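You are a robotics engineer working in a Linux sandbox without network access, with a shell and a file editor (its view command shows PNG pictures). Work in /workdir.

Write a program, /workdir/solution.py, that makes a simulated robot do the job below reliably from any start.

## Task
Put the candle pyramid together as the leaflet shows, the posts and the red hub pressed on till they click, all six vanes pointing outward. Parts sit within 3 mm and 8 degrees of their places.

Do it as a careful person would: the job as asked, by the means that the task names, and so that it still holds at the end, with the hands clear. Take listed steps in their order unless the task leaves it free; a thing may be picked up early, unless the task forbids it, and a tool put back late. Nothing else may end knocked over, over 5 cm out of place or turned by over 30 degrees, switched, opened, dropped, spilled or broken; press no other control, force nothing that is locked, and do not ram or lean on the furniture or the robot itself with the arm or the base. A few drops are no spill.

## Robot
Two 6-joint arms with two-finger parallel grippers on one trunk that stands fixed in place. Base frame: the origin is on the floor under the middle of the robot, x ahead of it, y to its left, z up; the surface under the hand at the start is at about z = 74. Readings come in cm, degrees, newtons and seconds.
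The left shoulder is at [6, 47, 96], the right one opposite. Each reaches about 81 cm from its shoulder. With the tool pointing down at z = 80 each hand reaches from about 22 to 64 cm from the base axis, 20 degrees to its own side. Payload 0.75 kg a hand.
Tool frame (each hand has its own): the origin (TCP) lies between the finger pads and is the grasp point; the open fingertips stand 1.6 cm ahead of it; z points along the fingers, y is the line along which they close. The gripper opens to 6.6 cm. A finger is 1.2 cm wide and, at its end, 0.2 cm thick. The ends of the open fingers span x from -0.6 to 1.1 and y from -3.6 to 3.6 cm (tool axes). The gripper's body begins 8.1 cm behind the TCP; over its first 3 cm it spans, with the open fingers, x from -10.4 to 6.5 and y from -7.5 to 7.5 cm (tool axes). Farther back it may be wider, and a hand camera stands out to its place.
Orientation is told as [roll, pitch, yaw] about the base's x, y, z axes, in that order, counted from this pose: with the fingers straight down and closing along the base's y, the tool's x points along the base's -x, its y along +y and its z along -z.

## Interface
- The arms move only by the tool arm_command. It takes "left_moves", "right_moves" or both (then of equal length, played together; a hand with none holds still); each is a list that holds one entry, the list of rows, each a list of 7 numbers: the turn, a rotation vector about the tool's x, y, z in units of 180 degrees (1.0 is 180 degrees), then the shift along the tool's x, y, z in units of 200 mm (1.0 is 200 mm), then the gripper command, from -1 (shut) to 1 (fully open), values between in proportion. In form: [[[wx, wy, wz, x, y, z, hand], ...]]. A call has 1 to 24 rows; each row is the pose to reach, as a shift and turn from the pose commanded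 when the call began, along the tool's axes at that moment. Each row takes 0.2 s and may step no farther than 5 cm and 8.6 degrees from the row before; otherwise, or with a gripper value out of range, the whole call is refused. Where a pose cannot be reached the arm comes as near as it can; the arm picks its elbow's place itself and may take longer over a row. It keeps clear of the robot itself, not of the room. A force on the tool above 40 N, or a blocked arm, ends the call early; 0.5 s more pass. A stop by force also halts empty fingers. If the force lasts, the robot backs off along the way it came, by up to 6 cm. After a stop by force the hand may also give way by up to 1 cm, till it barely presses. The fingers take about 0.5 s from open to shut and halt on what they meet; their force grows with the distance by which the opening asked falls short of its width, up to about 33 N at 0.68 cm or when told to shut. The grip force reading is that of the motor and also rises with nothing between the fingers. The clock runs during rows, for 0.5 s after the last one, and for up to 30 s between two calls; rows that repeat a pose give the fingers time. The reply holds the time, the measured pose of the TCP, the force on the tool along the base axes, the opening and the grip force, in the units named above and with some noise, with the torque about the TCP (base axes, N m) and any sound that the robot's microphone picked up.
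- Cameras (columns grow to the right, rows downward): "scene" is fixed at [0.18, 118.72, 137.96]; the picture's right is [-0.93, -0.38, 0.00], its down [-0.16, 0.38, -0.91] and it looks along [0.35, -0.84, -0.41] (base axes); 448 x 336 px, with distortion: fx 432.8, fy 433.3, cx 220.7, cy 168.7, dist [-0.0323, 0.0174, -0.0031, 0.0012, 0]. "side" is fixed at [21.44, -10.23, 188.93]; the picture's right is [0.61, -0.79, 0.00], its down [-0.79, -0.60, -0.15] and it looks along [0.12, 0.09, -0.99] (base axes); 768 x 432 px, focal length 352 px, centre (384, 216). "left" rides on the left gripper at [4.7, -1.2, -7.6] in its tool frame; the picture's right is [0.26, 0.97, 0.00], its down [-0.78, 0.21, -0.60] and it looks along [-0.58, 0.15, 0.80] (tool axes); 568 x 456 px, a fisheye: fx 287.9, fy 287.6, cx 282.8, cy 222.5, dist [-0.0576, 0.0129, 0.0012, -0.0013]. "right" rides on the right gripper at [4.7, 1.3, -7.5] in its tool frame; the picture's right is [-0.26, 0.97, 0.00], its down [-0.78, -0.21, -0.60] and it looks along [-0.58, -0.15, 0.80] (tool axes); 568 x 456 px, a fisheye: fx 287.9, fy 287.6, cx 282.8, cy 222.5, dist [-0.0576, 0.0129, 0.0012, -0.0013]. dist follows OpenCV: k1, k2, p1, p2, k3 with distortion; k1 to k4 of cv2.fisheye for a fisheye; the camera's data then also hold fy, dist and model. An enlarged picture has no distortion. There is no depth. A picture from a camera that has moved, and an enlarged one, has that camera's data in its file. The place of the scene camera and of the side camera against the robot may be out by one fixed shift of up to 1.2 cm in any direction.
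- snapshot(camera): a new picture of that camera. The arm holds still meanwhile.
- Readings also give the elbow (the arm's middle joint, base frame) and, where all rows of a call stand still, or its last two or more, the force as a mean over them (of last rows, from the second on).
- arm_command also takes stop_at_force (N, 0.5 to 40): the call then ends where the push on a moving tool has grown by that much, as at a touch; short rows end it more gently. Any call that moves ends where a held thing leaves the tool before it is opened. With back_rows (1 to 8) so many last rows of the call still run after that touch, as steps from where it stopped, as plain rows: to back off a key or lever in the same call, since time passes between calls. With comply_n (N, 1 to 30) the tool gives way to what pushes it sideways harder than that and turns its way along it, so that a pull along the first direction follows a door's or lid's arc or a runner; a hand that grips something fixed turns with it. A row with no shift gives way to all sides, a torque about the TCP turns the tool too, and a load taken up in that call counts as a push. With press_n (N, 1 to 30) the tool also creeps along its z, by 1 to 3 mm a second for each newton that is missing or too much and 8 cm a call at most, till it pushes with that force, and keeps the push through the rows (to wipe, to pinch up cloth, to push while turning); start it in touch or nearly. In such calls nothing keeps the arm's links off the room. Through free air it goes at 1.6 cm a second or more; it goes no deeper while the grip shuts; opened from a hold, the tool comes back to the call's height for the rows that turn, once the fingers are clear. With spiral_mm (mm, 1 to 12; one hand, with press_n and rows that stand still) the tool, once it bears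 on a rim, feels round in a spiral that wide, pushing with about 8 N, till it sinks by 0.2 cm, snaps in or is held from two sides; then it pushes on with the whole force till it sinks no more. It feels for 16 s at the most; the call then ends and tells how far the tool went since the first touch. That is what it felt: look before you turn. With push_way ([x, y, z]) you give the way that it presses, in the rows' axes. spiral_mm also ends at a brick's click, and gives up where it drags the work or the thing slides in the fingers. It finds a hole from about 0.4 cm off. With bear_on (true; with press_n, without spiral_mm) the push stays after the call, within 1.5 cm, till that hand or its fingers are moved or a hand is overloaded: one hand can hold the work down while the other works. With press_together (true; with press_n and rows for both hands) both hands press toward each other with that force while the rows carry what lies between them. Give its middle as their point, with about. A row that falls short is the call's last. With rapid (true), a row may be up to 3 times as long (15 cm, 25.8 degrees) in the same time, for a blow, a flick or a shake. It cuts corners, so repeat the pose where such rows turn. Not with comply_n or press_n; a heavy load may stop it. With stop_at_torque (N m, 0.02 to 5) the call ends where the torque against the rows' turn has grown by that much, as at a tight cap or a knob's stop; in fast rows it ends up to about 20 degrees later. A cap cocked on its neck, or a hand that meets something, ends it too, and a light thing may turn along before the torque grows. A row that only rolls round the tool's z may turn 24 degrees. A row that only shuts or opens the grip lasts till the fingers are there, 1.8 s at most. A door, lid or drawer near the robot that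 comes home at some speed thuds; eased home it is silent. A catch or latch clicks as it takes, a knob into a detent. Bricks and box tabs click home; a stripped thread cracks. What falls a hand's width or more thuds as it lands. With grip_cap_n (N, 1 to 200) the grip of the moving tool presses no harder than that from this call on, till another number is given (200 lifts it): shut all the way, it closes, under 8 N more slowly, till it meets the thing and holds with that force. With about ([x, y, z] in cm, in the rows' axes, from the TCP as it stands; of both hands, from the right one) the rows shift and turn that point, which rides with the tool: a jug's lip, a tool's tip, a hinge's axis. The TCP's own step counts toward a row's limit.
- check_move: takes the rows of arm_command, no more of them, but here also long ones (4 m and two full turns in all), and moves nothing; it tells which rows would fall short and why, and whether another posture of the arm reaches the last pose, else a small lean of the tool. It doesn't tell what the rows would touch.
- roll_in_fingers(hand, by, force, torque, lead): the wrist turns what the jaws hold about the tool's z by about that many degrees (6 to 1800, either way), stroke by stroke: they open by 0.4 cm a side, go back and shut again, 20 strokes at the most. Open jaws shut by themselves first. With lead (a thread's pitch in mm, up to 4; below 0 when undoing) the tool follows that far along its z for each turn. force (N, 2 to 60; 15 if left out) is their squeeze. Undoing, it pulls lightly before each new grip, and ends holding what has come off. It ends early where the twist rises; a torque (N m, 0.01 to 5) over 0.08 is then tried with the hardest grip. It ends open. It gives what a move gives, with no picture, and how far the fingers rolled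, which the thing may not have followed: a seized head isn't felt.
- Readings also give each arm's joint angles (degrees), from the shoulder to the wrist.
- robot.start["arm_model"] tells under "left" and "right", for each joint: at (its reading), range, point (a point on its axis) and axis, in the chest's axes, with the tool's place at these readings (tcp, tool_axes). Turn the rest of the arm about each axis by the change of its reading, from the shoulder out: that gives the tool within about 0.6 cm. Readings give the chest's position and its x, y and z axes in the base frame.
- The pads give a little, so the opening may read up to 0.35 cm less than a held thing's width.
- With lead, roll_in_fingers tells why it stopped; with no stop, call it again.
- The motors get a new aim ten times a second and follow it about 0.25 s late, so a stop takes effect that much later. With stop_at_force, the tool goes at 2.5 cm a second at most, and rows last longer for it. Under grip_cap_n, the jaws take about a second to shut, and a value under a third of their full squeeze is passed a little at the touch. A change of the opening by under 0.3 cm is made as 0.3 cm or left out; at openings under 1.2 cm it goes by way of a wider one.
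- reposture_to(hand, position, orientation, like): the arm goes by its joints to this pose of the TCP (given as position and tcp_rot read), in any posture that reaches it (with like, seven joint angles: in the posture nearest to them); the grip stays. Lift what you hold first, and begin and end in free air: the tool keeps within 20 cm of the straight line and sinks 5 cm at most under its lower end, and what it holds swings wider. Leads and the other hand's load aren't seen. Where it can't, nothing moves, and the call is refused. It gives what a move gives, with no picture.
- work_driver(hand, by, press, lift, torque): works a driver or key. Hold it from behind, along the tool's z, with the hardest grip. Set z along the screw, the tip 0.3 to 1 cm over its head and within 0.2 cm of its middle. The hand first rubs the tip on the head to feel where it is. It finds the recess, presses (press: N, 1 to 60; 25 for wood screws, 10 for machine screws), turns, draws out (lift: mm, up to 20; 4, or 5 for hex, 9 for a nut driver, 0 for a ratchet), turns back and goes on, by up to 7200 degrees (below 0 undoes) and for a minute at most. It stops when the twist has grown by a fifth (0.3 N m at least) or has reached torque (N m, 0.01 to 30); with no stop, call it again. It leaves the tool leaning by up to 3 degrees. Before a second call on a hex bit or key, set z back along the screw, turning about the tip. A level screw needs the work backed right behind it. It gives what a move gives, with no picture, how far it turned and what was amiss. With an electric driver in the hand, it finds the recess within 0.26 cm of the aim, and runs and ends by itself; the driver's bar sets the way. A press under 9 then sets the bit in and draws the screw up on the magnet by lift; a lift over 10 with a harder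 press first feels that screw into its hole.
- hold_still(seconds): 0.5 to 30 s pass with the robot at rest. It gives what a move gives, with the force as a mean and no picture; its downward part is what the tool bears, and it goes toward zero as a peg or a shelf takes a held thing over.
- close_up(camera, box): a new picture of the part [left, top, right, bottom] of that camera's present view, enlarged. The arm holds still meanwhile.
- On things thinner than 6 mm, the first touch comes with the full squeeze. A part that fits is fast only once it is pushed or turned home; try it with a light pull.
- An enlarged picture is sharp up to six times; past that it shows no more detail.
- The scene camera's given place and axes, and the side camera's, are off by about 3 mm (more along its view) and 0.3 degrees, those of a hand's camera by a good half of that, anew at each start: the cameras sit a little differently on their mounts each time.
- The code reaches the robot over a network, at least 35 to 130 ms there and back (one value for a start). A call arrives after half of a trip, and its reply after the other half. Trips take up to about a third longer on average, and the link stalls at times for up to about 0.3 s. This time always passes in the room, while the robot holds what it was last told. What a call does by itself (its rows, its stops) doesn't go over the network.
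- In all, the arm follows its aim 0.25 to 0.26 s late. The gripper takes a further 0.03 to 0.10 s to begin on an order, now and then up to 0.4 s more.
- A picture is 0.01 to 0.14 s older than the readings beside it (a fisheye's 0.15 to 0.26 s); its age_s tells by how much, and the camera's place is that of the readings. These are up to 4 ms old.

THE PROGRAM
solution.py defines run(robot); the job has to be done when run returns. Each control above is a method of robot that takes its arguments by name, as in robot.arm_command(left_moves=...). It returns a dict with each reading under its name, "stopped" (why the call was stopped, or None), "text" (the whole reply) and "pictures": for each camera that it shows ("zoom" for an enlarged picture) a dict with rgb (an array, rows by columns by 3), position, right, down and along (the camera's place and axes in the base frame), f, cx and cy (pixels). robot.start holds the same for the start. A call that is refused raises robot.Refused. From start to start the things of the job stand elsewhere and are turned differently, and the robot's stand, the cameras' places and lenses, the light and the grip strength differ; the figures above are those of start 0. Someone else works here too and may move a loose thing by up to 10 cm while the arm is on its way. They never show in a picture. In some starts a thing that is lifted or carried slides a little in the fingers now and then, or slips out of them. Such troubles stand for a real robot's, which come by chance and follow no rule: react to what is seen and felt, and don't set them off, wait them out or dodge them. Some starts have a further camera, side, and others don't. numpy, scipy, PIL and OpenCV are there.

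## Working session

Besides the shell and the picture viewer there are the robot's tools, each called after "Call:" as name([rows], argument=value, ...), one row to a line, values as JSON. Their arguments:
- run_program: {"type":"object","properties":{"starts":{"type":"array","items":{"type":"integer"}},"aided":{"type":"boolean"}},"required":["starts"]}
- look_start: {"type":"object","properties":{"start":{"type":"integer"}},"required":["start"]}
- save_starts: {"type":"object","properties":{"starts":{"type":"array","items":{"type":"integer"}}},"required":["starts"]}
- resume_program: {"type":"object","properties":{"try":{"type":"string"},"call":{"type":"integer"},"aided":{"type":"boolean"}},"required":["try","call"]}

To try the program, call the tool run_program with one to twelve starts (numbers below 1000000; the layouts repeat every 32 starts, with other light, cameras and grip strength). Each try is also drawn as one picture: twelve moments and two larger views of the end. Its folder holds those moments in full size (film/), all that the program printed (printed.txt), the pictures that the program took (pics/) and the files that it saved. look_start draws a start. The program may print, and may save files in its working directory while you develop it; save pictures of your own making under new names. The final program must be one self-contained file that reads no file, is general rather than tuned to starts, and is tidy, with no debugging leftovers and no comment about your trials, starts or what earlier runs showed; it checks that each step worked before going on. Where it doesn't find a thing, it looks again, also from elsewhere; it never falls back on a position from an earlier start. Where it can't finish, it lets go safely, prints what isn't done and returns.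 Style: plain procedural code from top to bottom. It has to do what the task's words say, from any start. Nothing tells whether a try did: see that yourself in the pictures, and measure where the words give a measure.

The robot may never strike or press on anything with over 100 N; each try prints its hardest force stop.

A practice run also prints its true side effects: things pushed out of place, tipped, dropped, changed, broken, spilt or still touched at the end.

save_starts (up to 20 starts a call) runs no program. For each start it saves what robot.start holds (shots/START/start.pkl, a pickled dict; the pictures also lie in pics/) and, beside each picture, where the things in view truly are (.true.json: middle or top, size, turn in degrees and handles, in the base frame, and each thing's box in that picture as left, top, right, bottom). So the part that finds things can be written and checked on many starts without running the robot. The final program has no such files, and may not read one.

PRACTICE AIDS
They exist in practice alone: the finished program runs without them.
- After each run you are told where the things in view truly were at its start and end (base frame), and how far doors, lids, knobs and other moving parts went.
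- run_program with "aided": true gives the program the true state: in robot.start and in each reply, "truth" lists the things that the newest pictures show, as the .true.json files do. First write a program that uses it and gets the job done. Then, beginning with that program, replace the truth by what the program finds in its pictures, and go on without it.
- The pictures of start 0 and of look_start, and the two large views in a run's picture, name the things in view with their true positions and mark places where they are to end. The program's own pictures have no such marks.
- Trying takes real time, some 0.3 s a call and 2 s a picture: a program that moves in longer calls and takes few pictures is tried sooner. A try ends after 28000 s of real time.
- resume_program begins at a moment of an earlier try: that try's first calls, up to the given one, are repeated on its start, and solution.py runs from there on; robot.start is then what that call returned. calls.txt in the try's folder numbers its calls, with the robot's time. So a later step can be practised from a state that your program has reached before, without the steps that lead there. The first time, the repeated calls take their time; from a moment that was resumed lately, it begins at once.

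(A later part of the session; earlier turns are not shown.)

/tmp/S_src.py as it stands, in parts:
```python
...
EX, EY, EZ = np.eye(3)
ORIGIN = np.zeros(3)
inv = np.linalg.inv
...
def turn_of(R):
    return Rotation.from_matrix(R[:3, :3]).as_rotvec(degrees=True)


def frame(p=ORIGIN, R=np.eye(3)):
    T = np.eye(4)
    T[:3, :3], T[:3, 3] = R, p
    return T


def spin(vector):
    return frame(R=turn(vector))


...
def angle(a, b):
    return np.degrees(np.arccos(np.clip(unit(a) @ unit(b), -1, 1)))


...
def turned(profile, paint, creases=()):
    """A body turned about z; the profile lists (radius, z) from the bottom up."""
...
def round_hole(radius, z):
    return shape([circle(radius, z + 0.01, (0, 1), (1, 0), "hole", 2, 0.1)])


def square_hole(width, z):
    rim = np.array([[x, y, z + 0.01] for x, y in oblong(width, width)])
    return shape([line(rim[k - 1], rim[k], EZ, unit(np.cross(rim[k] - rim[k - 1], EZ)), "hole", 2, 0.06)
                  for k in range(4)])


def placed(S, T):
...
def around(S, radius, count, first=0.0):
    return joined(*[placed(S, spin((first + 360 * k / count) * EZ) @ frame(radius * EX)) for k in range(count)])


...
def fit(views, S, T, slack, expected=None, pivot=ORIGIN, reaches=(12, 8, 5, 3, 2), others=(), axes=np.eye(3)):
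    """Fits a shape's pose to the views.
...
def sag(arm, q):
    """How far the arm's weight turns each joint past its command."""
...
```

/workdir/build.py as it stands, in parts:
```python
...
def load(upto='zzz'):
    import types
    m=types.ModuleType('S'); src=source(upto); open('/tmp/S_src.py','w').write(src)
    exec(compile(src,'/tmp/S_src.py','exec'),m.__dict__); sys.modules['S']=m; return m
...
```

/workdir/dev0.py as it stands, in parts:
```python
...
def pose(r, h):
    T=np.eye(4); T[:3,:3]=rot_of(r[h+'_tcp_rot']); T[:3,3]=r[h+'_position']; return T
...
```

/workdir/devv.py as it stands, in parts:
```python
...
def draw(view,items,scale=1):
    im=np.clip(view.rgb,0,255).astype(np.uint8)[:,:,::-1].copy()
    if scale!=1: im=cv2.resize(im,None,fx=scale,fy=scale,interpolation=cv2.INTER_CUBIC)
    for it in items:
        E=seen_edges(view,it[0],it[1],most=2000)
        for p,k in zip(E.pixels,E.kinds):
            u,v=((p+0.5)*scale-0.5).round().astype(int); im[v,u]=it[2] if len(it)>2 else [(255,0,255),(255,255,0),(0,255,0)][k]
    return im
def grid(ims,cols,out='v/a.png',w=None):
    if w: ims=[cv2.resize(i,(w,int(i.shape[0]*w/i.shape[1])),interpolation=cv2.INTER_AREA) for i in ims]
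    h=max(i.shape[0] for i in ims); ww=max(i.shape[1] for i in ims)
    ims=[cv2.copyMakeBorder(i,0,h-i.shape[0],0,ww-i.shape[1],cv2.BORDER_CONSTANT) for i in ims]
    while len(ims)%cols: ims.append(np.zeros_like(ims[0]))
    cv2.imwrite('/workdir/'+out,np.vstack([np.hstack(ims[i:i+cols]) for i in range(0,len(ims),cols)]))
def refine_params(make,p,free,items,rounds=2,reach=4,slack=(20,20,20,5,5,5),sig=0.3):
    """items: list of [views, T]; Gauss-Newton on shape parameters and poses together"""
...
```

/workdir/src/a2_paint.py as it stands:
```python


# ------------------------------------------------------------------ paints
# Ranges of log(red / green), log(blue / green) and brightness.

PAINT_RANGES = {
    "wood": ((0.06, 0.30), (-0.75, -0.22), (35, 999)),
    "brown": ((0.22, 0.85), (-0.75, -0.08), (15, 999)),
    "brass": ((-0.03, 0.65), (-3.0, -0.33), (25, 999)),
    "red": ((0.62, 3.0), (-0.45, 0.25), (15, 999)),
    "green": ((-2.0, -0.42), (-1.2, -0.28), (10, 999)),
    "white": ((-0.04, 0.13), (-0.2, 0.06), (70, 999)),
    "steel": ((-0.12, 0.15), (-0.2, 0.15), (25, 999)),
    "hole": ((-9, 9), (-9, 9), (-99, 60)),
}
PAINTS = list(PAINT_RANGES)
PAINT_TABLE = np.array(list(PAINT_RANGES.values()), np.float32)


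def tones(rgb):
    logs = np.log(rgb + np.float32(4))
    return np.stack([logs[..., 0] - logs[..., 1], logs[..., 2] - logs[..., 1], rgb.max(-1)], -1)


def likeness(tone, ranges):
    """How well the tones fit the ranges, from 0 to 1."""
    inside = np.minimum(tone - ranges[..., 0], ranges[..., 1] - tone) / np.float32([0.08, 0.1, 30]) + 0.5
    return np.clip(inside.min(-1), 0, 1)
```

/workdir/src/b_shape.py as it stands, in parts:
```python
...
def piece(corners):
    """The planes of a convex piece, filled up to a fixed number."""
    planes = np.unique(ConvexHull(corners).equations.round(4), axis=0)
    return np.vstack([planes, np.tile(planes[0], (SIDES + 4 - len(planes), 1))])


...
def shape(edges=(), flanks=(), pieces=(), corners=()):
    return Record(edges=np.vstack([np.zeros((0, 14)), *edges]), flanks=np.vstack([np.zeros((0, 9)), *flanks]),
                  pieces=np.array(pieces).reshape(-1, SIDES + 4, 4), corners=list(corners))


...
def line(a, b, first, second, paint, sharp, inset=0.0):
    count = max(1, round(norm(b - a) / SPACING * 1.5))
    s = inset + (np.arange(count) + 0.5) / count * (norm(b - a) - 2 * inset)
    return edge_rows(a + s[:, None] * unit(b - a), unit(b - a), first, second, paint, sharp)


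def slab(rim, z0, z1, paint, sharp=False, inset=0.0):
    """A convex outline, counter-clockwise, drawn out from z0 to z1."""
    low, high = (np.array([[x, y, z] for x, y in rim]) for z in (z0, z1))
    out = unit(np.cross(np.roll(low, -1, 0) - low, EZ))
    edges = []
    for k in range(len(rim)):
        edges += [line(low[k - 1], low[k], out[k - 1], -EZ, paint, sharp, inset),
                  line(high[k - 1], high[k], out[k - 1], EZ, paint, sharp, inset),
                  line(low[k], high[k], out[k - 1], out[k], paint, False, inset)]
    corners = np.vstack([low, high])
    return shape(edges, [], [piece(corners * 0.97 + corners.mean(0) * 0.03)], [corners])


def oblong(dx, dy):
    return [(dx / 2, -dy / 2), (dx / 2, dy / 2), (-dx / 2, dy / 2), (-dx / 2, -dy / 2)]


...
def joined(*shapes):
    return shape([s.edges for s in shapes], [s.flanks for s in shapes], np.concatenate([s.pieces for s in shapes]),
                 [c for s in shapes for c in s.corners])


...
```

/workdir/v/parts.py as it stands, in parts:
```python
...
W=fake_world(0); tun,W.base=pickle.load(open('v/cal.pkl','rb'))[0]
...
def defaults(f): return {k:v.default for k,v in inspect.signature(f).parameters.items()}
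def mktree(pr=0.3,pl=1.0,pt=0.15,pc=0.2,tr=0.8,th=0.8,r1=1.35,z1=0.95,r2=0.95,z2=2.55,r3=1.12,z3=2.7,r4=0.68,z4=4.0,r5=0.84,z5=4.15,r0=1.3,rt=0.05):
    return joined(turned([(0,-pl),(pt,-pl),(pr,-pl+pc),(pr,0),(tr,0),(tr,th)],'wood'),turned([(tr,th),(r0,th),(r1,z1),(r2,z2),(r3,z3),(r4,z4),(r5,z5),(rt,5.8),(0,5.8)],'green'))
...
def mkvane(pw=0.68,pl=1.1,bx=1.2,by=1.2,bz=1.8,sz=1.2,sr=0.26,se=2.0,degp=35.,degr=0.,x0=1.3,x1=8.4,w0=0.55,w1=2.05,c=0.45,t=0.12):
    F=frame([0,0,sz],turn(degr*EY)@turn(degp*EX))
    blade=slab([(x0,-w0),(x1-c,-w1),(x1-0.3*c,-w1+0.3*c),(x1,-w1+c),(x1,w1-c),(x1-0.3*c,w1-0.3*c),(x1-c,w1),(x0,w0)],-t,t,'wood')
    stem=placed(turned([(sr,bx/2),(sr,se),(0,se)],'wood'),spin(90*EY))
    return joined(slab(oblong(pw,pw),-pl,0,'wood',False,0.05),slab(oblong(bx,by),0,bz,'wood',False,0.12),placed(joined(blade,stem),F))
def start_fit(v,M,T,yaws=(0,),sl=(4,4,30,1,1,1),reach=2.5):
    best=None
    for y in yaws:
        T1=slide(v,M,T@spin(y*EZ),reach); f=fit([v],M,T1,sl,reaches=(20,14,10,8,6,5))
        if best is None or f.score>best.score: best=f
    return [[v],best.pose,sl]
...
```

View /workdir/v/a.png

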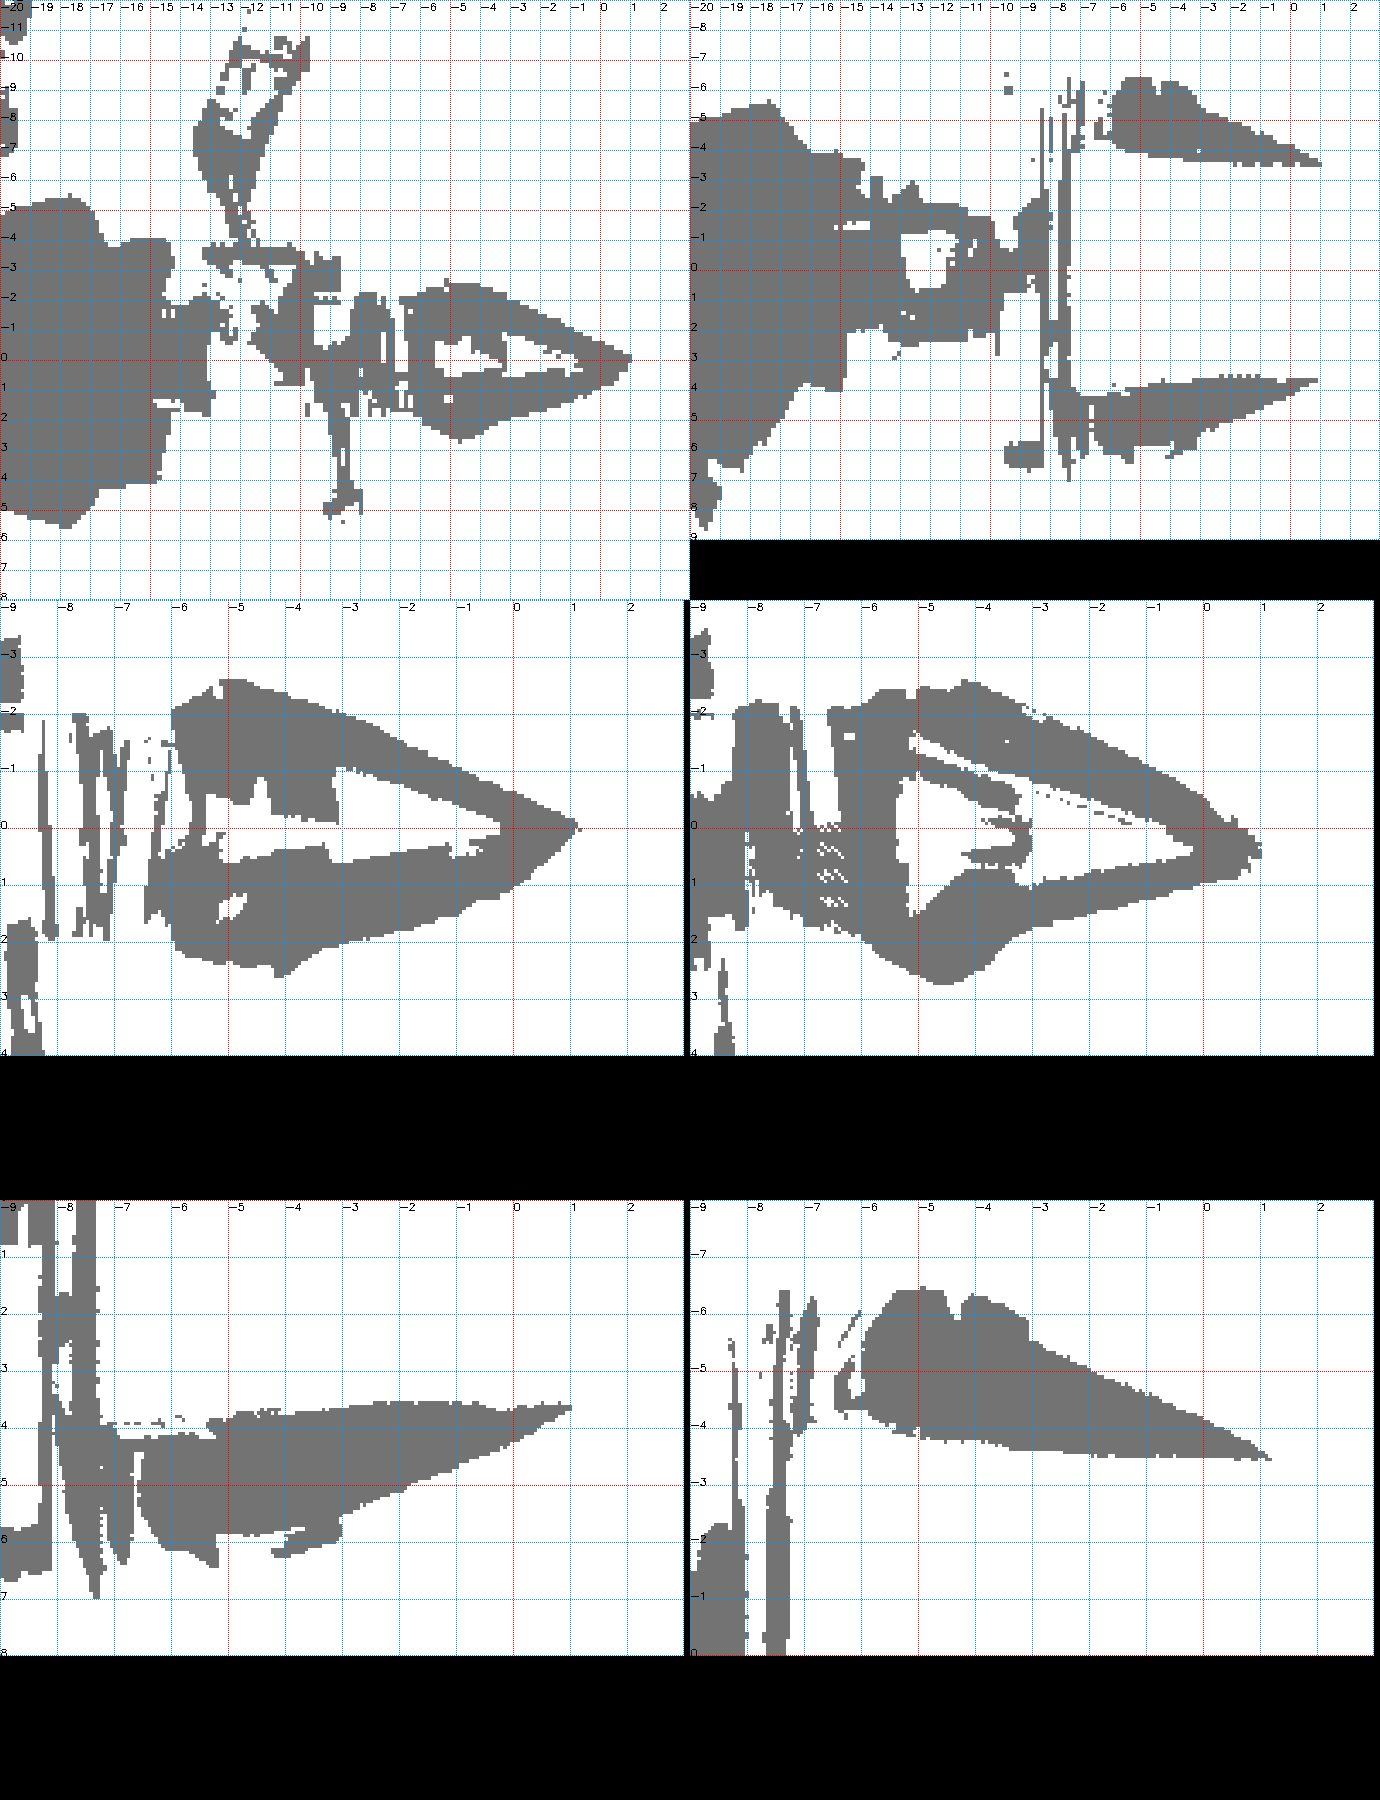

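```bash
cd /workdir && python3 - <<'E'
s=open('src/b_shape.py').read()
a=s.index('def slab('); b=s.index('def oblong(')
s=s[:a]+'''def block(corners, paint, inset=0.0):
    """The convex body of the corners."""
    corners = np.array(corners, float)
    hull, edges = ConvexHull(corners), []
    for k, (face, neighbours) in enumerate(zip(hull.simplices, hull.neighbors)):
        for other in neighbours[neighbours > k]:
            if angle(hull.equations[k, :3], hull.equations[other, :3]) > 3:
                a, b = corners[np.intersect1d(face, hull.simplices[other])]
                edges.append(line(a, b, hull.equations[k, :3], hull.equations[other, :3], paint, False, inset))
    return shape(edges, [], [piece(corners * 0.97 + corners.mean(0) * 0.03)], [corners])


def slab(rim, z0, z1, paint, inset=0.0):
    return block([(x, y, z) for z in (z0, z1) for x, y in rim], paint, inset)


'''+s[b:]
open('src/b_shape.py','w').write(s)
s=open('src/a2_paint.py').read()
s=s.replace('''    "hole":''','''    "black": ((-0.15, 0.15), (-0.2, 0.15), (-99, 85)),\n    "hole":''')
open('src/a2_paint.py','w').write(s)
E
sed -i "s/'wood',False,/'wood',/g" v/parts.py
cat > v/t1.py <<'E'
from parts import *
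L=pickle.load(open('v/log7.pkl','rb'))
def mk(op,xa=-0.1,xb=0.5,zt=1.5,y0=0.1,t=0.15,xc=-2.1,xd=2.0,y1=0.3,y2=2.3,dx=0.):
    out=[]
    for s in (1,-1):
        c=[(x+s*dx,s*(op/2+y),zt) for x in (xa,xb) for y in (y0,y0+t)]+[(x+s*dx,s*(op/2+y),-3) for x in (xc,xd) for y in (y1,y2)]
        B=block(c,'black'); B.edges=B.edges[B.edges[:,2]>-2.6]; out.append(B)
    return joined(*out)
for e in L: e[2].rgb=e[2].rgb.astype(np.float32)
p={k:v for k,v in defaults(mk).items() if k!='op'}
own=[e for e in L[:24] if e[2].opening>6]
items=[[[e[2]],e[2].tool,(0.1,0.1,0.1,.2,.2,.2)] for e in own]+[[[e[2]],e[3]['left'][0],(0.5,0.5,0.5,.3,.3,.3)] for e in L[25::2]]
T0=[it[1] for it in items]
make=lambda **p: mk(6.6,**p)
for reach in (25,20,14,10,8,5,4): p=refine_params(make,p,list(p),items,reach=reach,sig=0.3)
for it,T in zip(items,T0): D=inv(T)@it[1]; print(turn_of(D),D[:3,3])
M=make(**p)
grid([draw(it[0][0],[(M,it[1],(0,255,0))]) for it in items[:8]],4,w=470)
E
./py v/t1.py | tail -13
```

```text
score 0.95 min 0.87 xa=-0.228(0.069) xb=0.783(0.069) zt=1.614(0.084) y0=0.053(0.018) t=0.152(0.016) xc=-1.959(0.078) xd=1.707(0.071) y1=0.548(0.024) y2=2.253(0.050) dx=-0.005(0.005)
score 0.95 min 0.87 xa=-0.227(0.069) xb=0.784(0.069) zt=1.614(0.084) y0=0.052(0.018) t=0.151(0.016) xc=-1.954(0.078) xd=1.707(0.071) y1=0.546(0.024) y2=2.252(0.050) dx=-0.005(0.005)
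[-0.14 -0.1  -0.21] [ 0.06 -0.11  0.16]
[-0.23 -0.12 -0.27] [ 0.05 -0.11  0.19]
[0.18 0.05 0.08] [ 0.03 -0.02  0.16]
[ 0.24 -0.01  0.14] [ 0.02 -0.02  0.19]
[-0.38 -0.36 -0.27] [-0.38  0.27  0.14]
[-0.4   0.07 -0.6 ] [-0.22  0.59  0.31]
[-0.16  0.29 -1.09] [0.34 0.37 0.14]
[-0.12  0.48  0.26] [0.53 0.16 0.19]
[ 0.29  0.12 -0.17] [ 0.43 -0.21  0.15]
[ 0.37  0.1  -0.65] [ 0.38 -0.61  0.3 ]
[ 0.23 -0.19  0.14] [-0.1  -0.42  0.19]
```

View /workdir/v/a.png

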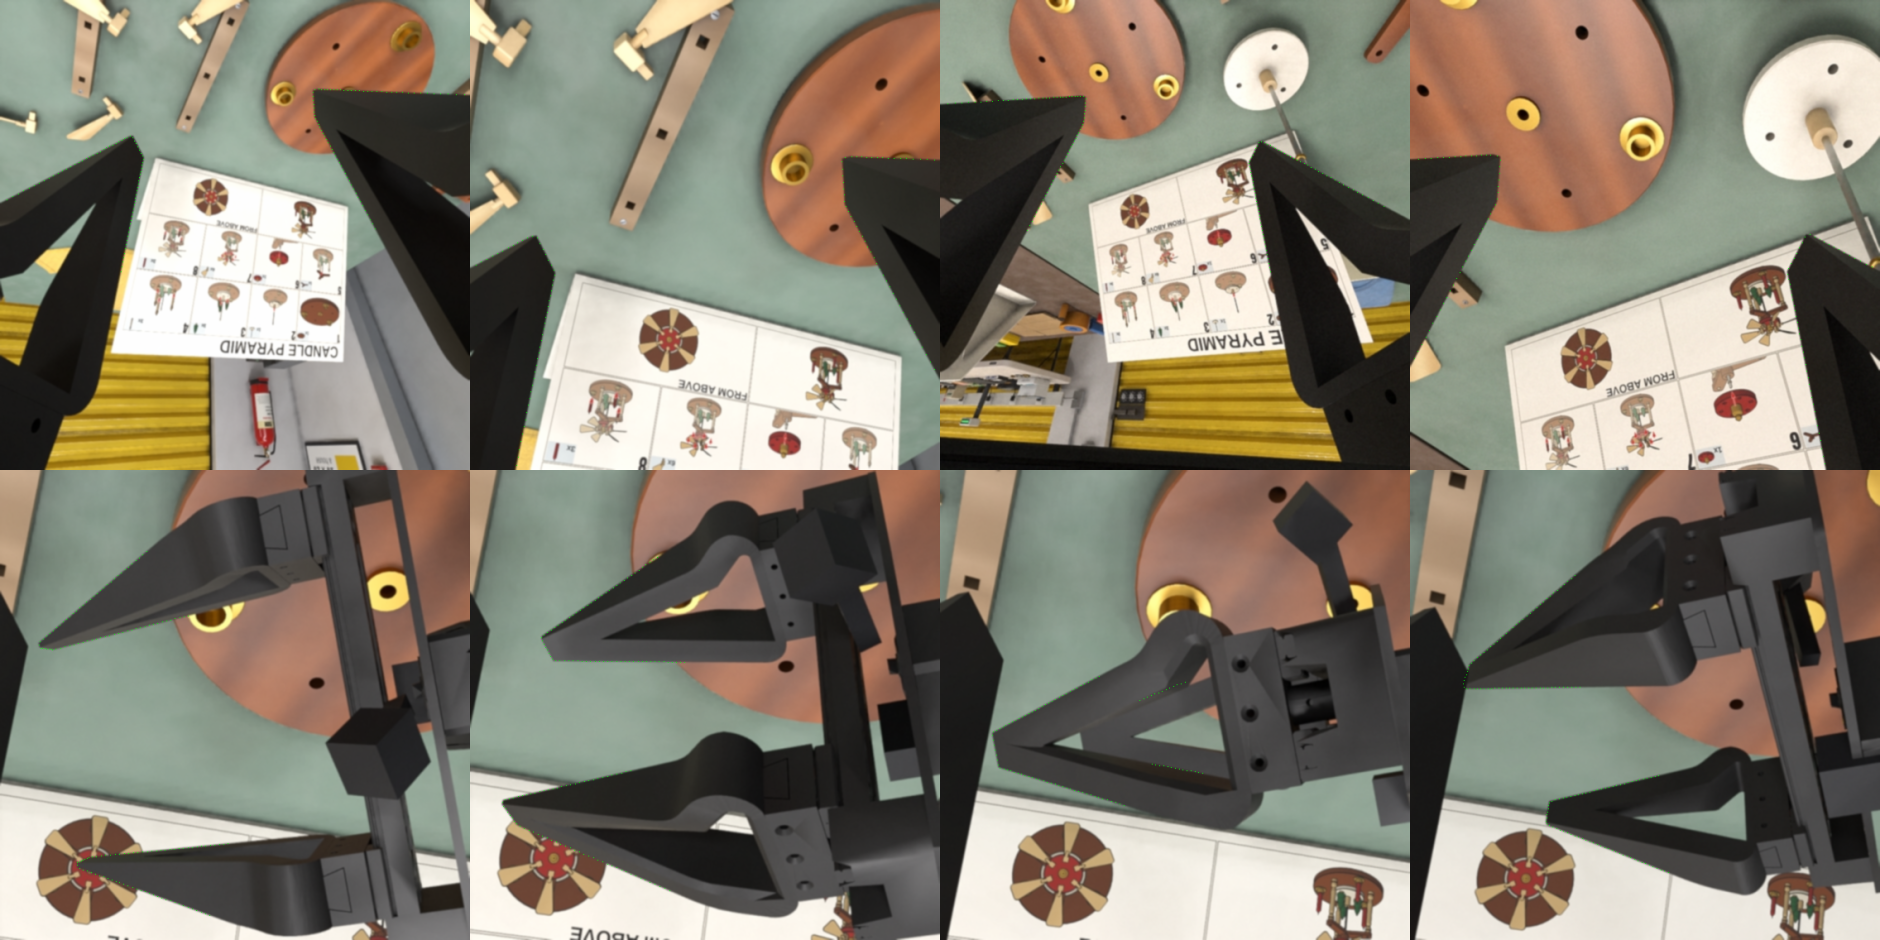

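```bash
cd /workdir && cat > src/d_parts.py <<'E'


# ------------------------------------------------------------------- the kit
# Each part's origin lies on the face with which it sits on the part below; z points up.

TABLE_HEIGHT, BASE_TOP = 74.0, 2.4
POST_HEIGHT, DISC_TOP, SHAFT_RING, HUB_TOP = 13.45, 1.6, 17.2, 1.4
PITCH = spin(31.5 * EX)


def pin(length):
    return [(0, -length), (0.15, -length), (0.3, 0.25 - length), (0.3, 0)]


def base_shape():
    cup = joined(turned([(1.65, 0), (1.65, 0.21), (1.065, 0.21), (1.065, 1.5), (0.7, 1.5)], "brass", (3,)),
                 round_hole(0.7, 1.5))
    disc = turned([(0, -1.82), (10.86, -1.82), (10.98, -1.7), (10.98, -0.12), (10.86, 0), (0, 0)], "brown")
    return joined(disc, around(round_hole(0.358, 0), 7.2, 3), around(cup, 8.8, 3, 60),
                  turned([(1.2, 0), (1.2, 0.4), (0, 0.4)], "brass"), round_hole(0.342, 0.4))


def turntable_shape():
    ring, top = SHAFT_RING, 18.3
    return joined(turned(pin(1.4) + [(1.38, 0), (1.38, 0.4)], "brass"),
                  turned([(1.38, 0.4), (4.9, 0.4), (5, 0.5), (5, 1.5), (4.9, DISC_TOP), (0, DISC_TOP)], "white"),
                  around(round_hole(0.33, DISC_TOP), 3.3, 3),
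                  turned([(0.79, DISC_TOP), (0.79, 4.55), (0.245, 4.55)], "wood", (1,)),
                  turned([(0.245, 4.55), (0.245, ring - 0.2)], "steel"),
                  turned([(0.245, ring - 0.2), (0.38, ring - 0.2), (0.38, ring), (0.245, ring)], "brass"),
                  turned([(0.245, ring), (0.245, top - 0.25), (0.13, top), (0, top)], "steel"))


def tree_shape():
    return joined(turned(pin(1.0) + [(0.79, 0), (0.79, 0.8)], "wood"),
                  turned([(0.79, 0.8), (1.33, 0.8), (1.35, 1.04), (0.95, 2.5), (1.14, 2.6), (0.72, 3.95), (0.85, 4.15),
                          (0.05, 5.8), (0, 5.8)], "green"))


def post_shape():
    top = POST_HEIGHT
    bands = [turned([(0.9, z), (0.91, z), (0.91, z + 0.23), (0.9, z + 0.23)], "red", (1, 2))
             for z in (0.85, top - 1.08)]
    return joined(turned(pin(1.33) + [(0.9, 0), (0.9, 0.85)], "wood"), *bands,
                  turned([(0.9, 1.08), (0.9, 1.85), (0.59, 2.5), (0.78, 3.63), (0.78, top - 3.63), (0.59, top - 2.5),
                          (0.9, top - 1.85), (0.9, top - 1.08)], "wood"),
                  turned([(0.9, top - 0.85), (0.9, top)] + [(r, top - z) for r, z in pin(1.35)[::-1]], "wood", (1,)))


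def crown_shape():
    rim = [(0, -1.33), (7.87, -1.11), (8.38, -0.6), (8.38, 0.6), (7.87, 1.11), (0, 1.33)]
    limb = joined(slab(rim, 0, 1.0, "brown"), placed(round_hole(0.34, 1.0), frame(7.2 * EX)))
    return joined(around(limb, 0, 3), turned([(1.25, 1.0), (1.25, 2.6), (0, 2.6)], "brown", (1,)), round_hole(0.52, 2.6))


def hub_shape():
    return joined(turned([(0, 0), (4.18, 0), (4.3, 0.12), (4.3, 1.28), (4.18, HUB_TOP), (0, HUB_TOP)], "red", (3,)),
                  around(square_hole(0.71, HUB_TOP), 3.2, 6),
                  turned([(1.09, HUB_TOP), (1.09, 2.98), (0.35, 3.55), (0.65, 3.95), (0.08, 4.52), (0, 4.52)], "brass"))


def vane_shape():
    half = [(1.2, 0.69), (7.64, 2.12), (8.16, 1.9), (8.38, 1.39)]
    blade = slab([(x, -y) for x, y in half] + half[::-1], -0.1, 0.1, "wood")
    stem = placed(turned([(0.32, 0.57), (0.32, 1.83), (0, 1.83)], "wood"), spin(90 * EY))
    return joined(slab(oblong(0.66, 0.66), -1.2, 0, "wood", 0.05), slab(oblong(1.13, 1.13), 0, 1.96, "wood", 0.12),
                  placed(joined(blade, stem), frame(1.18 * EZ) @ PITCH))


def candle_shape():
    return turned([(0, 0), (0.58, 0), (0.675, 0.1), (0.675, 5.9), (0.15, 6.6), (0, 6.6)], "red")


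def finger_tips(opening):
    """The front ends of both fingers, as the hand's own camera sees them."""
    ends = []
    for sign in (1, -1):
        tip = [(x, sign * (opening / 2 + y), 1.61) for x in (-0.23, 0.78) for y in (0.05, 0.2)]
        end = block(tip + [(x, sign * (opening / 2 + y), -3) for x in (-1.95, 1.71) for y in (0.55, 2.25)], "black")
        end.edges = end.edges[end.edges[:, 2] > -2.6]
        ends.append(end)
    return joined(*ends)


SHAPES = {"base": base_shape(), "turntable": turntable_shape(), "tree": tree_shape(), "post": post_shape(),
          "crown": crown_shape(), "hub": hub_shape(), "vane": vane_shape(), "candle": candle_shape()}
MIDDLES = {"base": ORIGIN, "turntable": 3 * EZ, "tree": 2.4 * EZ, "post": 6.7 * EZ, "crown": EZ, "hub": EZ,
           "vane": np.array([3.0, 0, 1.1]), "candle": 3.2 * EZ}
E
cat > v/t1.py <<'E'
from parts import *
for name,items in dict(tree=[(V[23],frame([29.5,32.2,75])),(U[0],frame([29.5,32.2,75])),(V[12],frame([29.5,32.2,75]))],post=[(V[25],frame([36,41.7,75.8])),(V[11],frame([36,41.7,75.8]))],turntable=[(V[15],frame([55,23.2,75.8]),(0,30,60,90))],hub=[(V[29],frame([29,-15,74]),(0,15,30,45))],candle=[(V[31],frame([33.5,-37.3,74]))]).items():
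    for v,*a in items:
        it=start_fit(v,SHAPES[name],*a); f=fit([v],SHAPES[name],it[1],it[2],reaches=(5,3,2)); print(name,round(f.score,2),f.count,f.pose[:3,3],f.pose[:3,2])
print({k:(len(s.edges),len(s.flanks),len(s.pieces)) for k,s in SHAPES.items()})
p=defaults(mktree); p.update(tr=0.79,r0=1.33,z1=1.04,z2=2.5,r3=1.14,z3=2.6,r4=0.72,z4=3.95,r5=0.85)
items=[start_fit(v,mktree(**p),frame([29.5,32.2,75])) for v in (V[23],U[0],V[12])]
for r in (12,8,6): p=refine_params(mktree,p,[k for k in p if k not in ('r1','pr','pt','pc','pl')],items,reach=r,sig=0.15)
grid([draw(it[0][0],[(mktree(**p),it[1],(0,0,255))],1.5) for it in items[:2]],2)
E
./py v/t1.py
```

```text
tree 0.5 109 [29.25 32.27 74.86] [-0.02  0.    1.  ]
tree 0.3 98 [29.22 32.31 74.89] [ 0.03 -0.01  1.  ]
tree 0.76 112 [29.64 31.86 75.05] [-0.01  0.03  1.  ]
post 0.68 216 [35.6  41.88 75.49] [ 0.01 -0.01  1.  ]
post 0.63 244 [35.94 41.82 75.93] [ 0.01 -0.01  1.  ]
turntable 0.82 395 [54.89 23.58 75.62] [-0. -0.  1.]
hub 0.81 313 [ 28.59 -15.32  73.93] [-0. -0.  1.]
candle 0.74 80 [ 33.59 -37.28  74.75] [-0.02 -0.01  1.  ]
{'base': (1087, 32, 10), 'turntable': (778, 91, 11), 'tree': (200, 32, 9), 'post': (308, 73, 15), 'crown': (1109, 7, 4), 'hub': (670, 24, 7), 'vane': (472, 6, 4), 'candle': (73, 31, 3)}
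score 0.56 min 0.35 tr=0.721(0.020) th=0.811(0.037) z1=1.080(0.080) r2=0.933(0.053) z2=2.495(0.145) r3=1.160(0.015) z3=2.500(0.035) r4=0.788(0.020) z4=3.822(0.064) r5=0.858(0.016) z5=4.214(0.039) r0=1.337(0.018) rt=0.129(0.021)
score 0.61 min 0.38 tr=0.712(0.020) th=0.825(0.035) z1=1.103(0.070) r2=0.931(0.055) z2=2.495(0.144) r3=1.162(0.015) z3=2.460(0.034) r4=0.797(0.024) z4=3.757(0.081) r5=0.859(0.024) z5=4.211(0.058) r0=1.338(0.017) rt=0.131(0.021)
score 0.62 min 0.40 tr=0.711(0.020) th=0.825(0.037) z1=1.116(0.067) r2=0.936(0.054) z2=2.496(0.144) r3=1.161(0.016) z3=2.450(0.035) r4=0.805(0.026) z4=3.745(0.090) r5=0.864(0.028) z5=4.202(0.065) r0=1.340(0.019) rt=0.128(0.021)
```

View /workdir/v/a.png

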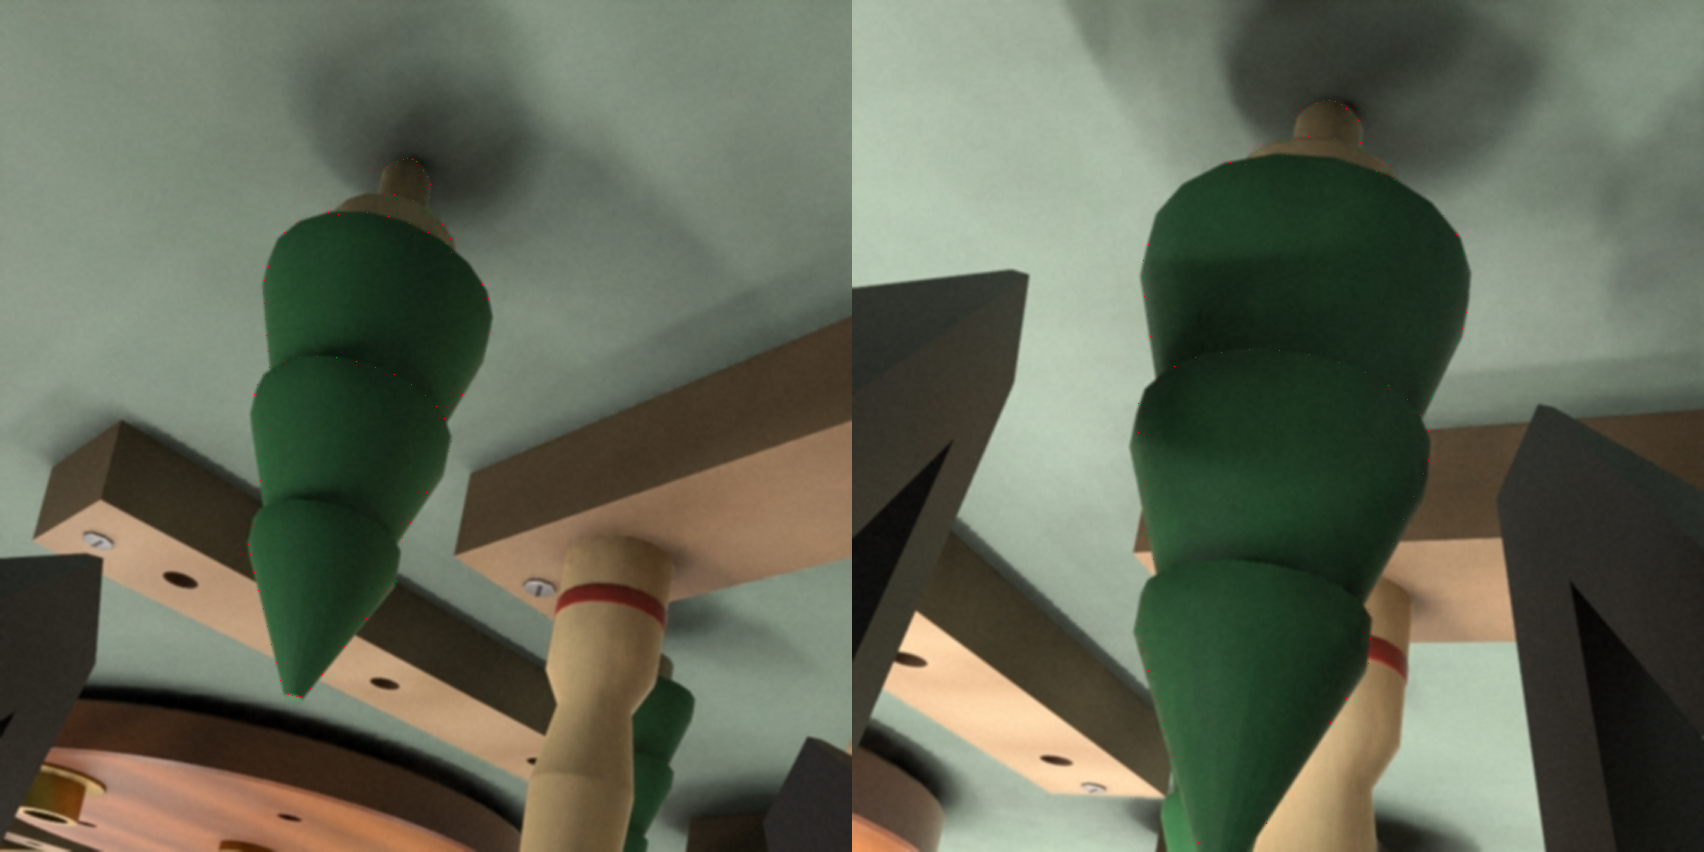

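```bash
cd /workdir && python3 - <<'E'
s=open('src/d_parts.py').read()
a=s.index('def tree_shape'); b=s.index('def post_shape')
s=s[:a]+'''def tree_shape():
    return joined(turned(pin(1.0) + [(0.75, 0), (0.75, 0.8)], "wood"),
                  turned([(0.75, 0.8), (1.34, 0.8), (1.34, 1.1), (0.93, 2.45), (1.14, 2.45), (1.14, 2.7), (0.7, 4.0),
                          (0.85, 4.0), (0.85, 4.2), (0.1, 5.8), (0, 5.8)], "green"))


'''+s[b:]
open('src/d_parts.py','w').write(s)
E
cat > v/t1.py <<'E'
import json,glob,numpy as np
def truth(n):
    out={}
    for f in glob.glob(f'shots/{n}/pics/*.true.json'):
        d=json.load(open(f))
        for t in (d if isinstance(d,list) else d['things']): out[(t['name'],tuple(t['centre']))]=t
    return list(out.values())
if __name__=='__main__':
  for n in range(16):
    T=truth(n); d=lambda t:min(np.hypot(t['centre'][0]-6,t['centre'][1]-s) for s in (47,-47))
    b=[t for t in T if 'base' in t['name']][0]
    print(n,'base',b['centre'][:2],b['yaw'],'|',' '.join('%s(%d,%d)d%d t%d'%(t['name'].split()[-1][:2],*t['centre'][:2],d(t),t['tilt']) for t in T if (d(t)>62 or t['tilt'] not in (0,76) and not 70<t['tilt']<82) and 'base' not in t['name']), '|',{k:sum(k in t['name'] for t in T) for k in ('vane','tree','candle','post','hub')}.values().__repr__()[12:-1])
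E
./py v/t1.py; cp v/t1.py v/truth.py
```

```text
0 base [46.3, 4.2] -7.0 | va(49,-29)d46 t33 va(65,-26)d62 t76 va(69,-38)d64 t76 | [6, 3, 3, 1, 0]
1 base [47.0, -2.3] 0.0 | tu(60,17)d62 t22 va(52,-23)d51 t2 va(64,-22)d63 t76 va(43,-35)d38 t34 va(77,-31)d73 t76 va(44,-19)d46 t33 | [6, 3, 3, 1, 0]
2 base [52.5, -8.3] -4.0 | cr(66,29)d62 t0 va(53,-31)d49 t147 va(57,-25)d55 t34 va(70,-36)d65 t76 | [6, 3, 3, 1, 0]
3 base [55.0, -11.3] 177.0 | tu(60,8)d66 t0 va(33,-30)d32 t90 va(50,-43)d44 t33 va(57,-47)d51 t2 va(66,-49)d60 t90 | [6, 3, 3, 1, 0]
4 base [41.8, -5.5] -6.0 | va(47,-28)d45 t2 va(54,-24)d53 t33 va(40,-42)d34 t2 va(53,-41)d47 t34 | [6, 3, 3, 1, 0]
5 base [48.5, 3.4] 4.0 | tr(45,16)d49 t96 va(45,-18)d48 t2 va(52,-18)d54 t2 va(74,-38)d68 t76 va(59,-32)d54 t2 | [6, 3, 3, 1, 0]
6 base [42.8, -6.1] -3.0 | va(40,-28)d38 t2 va(47,-28)d45 t2 va(49,-47)d43 t90 | [6, 3, 3, 1, 0]
7 base [43.4, -2.1] 179.0 | tu(49,15)d53 t21 tr(57,5)d66 t0 cr(67,34)d62 t0 va(45,-23)d45 t2 va(52,-23)d51 t2 va(59,-23)d58 t2 va(29,-41)d24 t90 va(62,-35)d57 t90 | [6, 3, 3, 1, 0]
8 base [42.0, -7.3] 0.0 | va(42,-24)d42 t34 va(36,-43)d30 t90 | [6, 3, 3, 1, 0]
9 base [44.9, 2.5] 8.0 | tr(62,12)d66 t0 tr(64,0)d74 t0 va(55,-18)d57 t33 va(64,-11)d68 t32 va(50,-32)d46 t2 va(74,-25)d71 t76 va(70,-37)d64 t76 | [6, 3, 3, 1, 0]
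10 base [49.4, -0.4] 1.0 | cr(67,35)d62 t0 va(44,-23)d45 t33 va(52,-23)d51 t2 va(59,-23)d58 t2 va(49,-43)d43 t90 va(41,-30)d39 t90 va(61,-31)d57 t10 | [6, 3, 3, 1, 0]
11 base [42.0, -7.3] 0.0 | tu(56,12)d60 t21 va(37,-38)d32 t37 | [6, 3, 3, 1, 0]
12 base [52.8, 2.8] 1.0 | va(72,-22)d70 t76 va(56,-12)d61 t9 va(64,-32)d59 t2 | [6, 3, 3, 1, 0]
13 base [45.7, -7.3] 1.0 | va(54,-25)d52 t33 | [6, 3, 3, 1, 0]
14 base [49.8, -0.5] 2.0 | va(71,-38)d65 t76 va(55,-22)d55 t36 va(52,-37)d46 t2 va(59,-37)d53 t2 | [6, 3, 3, 1, 0]
15 base [48.4, -2.3] -2.0 | tu(62,17)d63 t21 va(31,-5)d48 t90 va(52,-20)d53 t38 va(73,-38)d68 t76 va(41,-42)d36 t90 va(64,-42)d58 t90 | [6, 3, 3, 1, 0]
```

```bash
cd /workdir && cat > v/t1.py <<'E'
from parts import *
_,mv=pickle.load(open('v/log6.pkl','rb'))
print(len(mv))
for side in ('left','right'):
  a=W.arms[side]
  for j in range(6):
    A=[];y=[]
    for s,q0,qp,qg,aim,q,off in mv:
        if s!=side or abs(qg[j]-qp[j])<0.3: continue
        S.SAG=np.ones(6); w=sag(a,qg); A.append([w[j],np.sign(qg[j]-qp[j]),1]); y.append(q[j]-off[j]-aim[j])
    A=np.array(A);y=np.array(y); c=np.linalg.lstsq(A,y,rcond=None)[0]; c2=np.linalg.lstsq(A[:,:2],y,rcond=None)[0]
    print(side,j,len(y),c.round(3),'rms %.3f'%np.std(A@c-y),c2.round(3),'rms %.3f'%np.std(A[:,:2]@c2-y),'w',A[:,0].min().round(1),A[:,0].max().round(1))
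E
./py v/t1.py; cat v/devlog.py
```

```text
52
left 0 13 [ 0.   -0.14 -0.08] rms 0.428 [ 0.   -0.14] rms 0.428 w 0.0 0.0
left 1 31 [ 0.13 -0.62  0.01] rms 0.289 [ 0.13 -0.62] rms 0.289 w 1.2 7.4
left 2 29 [ 0.14 -0.57  0.07] rms 0.365 [ 0.16 -0.57] rms 0.365 w 1.3 4.3
left 3 16 [-0.26 -0.16 -0.1 ] rms 0.964 [-2.43 -0.18] rms 0.965 w -0.0 0.1
left 4 30 [ 0.03 -0.3   0.19] rms 0.296 [ 0.47 -0.28] rms 0.299 w 0.1 0.6
left 5 16 [-0.   -0.33  0.06] rms 0.994 [-0.   -0.32] rms 0.994 w -0.0 0.0
right 0 13 [ 0.   -0.56  0.17] rms 0.317 [ 0.   -0.58] rms 0.318 w 0.0 0.0
right 1 21 [ 0.2  -0.48 -0.23] rms 0.306 [ 0.14 -0.44] rms 0.312 w 2.2 7.9
right 2 20 [ 0.16 -0.52 -0.04] rms 0.295 [ 0.15 -0.52] rms 0.295 w 1.9 4.4
right 3 20 [ 5.46 -0.    0.29] rms 0.607 [ 3.32 -0.12] rms 0.621 w -0.1 0.1
right 4 21 [ 0.18 -0.14  0.06] rms 0.264 [ 0.28 -0.13] rms 0.265 w -0.7 0.6
right 5 21 [ 0.   -0.37 -0.07] rms 0.813 [ 0.   -0.37] rms 0.813 w -0.0 0.0
import pickle as _pk, os as _os, time as _tm
class Logger:
    """records every call (development only)"""
    def __init__(s, robot): s._r=robot; s.start=robot.start; s.Refused=robot.Refused; s.log=[]; s.arms={}; s.tag=''
    def __getattr__(s,n):
        f=getattr(s._r,n)
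        def g(**k):
            r=f(**k); s.log.append(dict(call=n,args=k,tag=s.tag,reply={a:b for a,b in r.items() if a not in('text',)},text=r.get('text','') if r.get('stopped') or 'sound' in r.get('text','') else '')); return r
        return g
```

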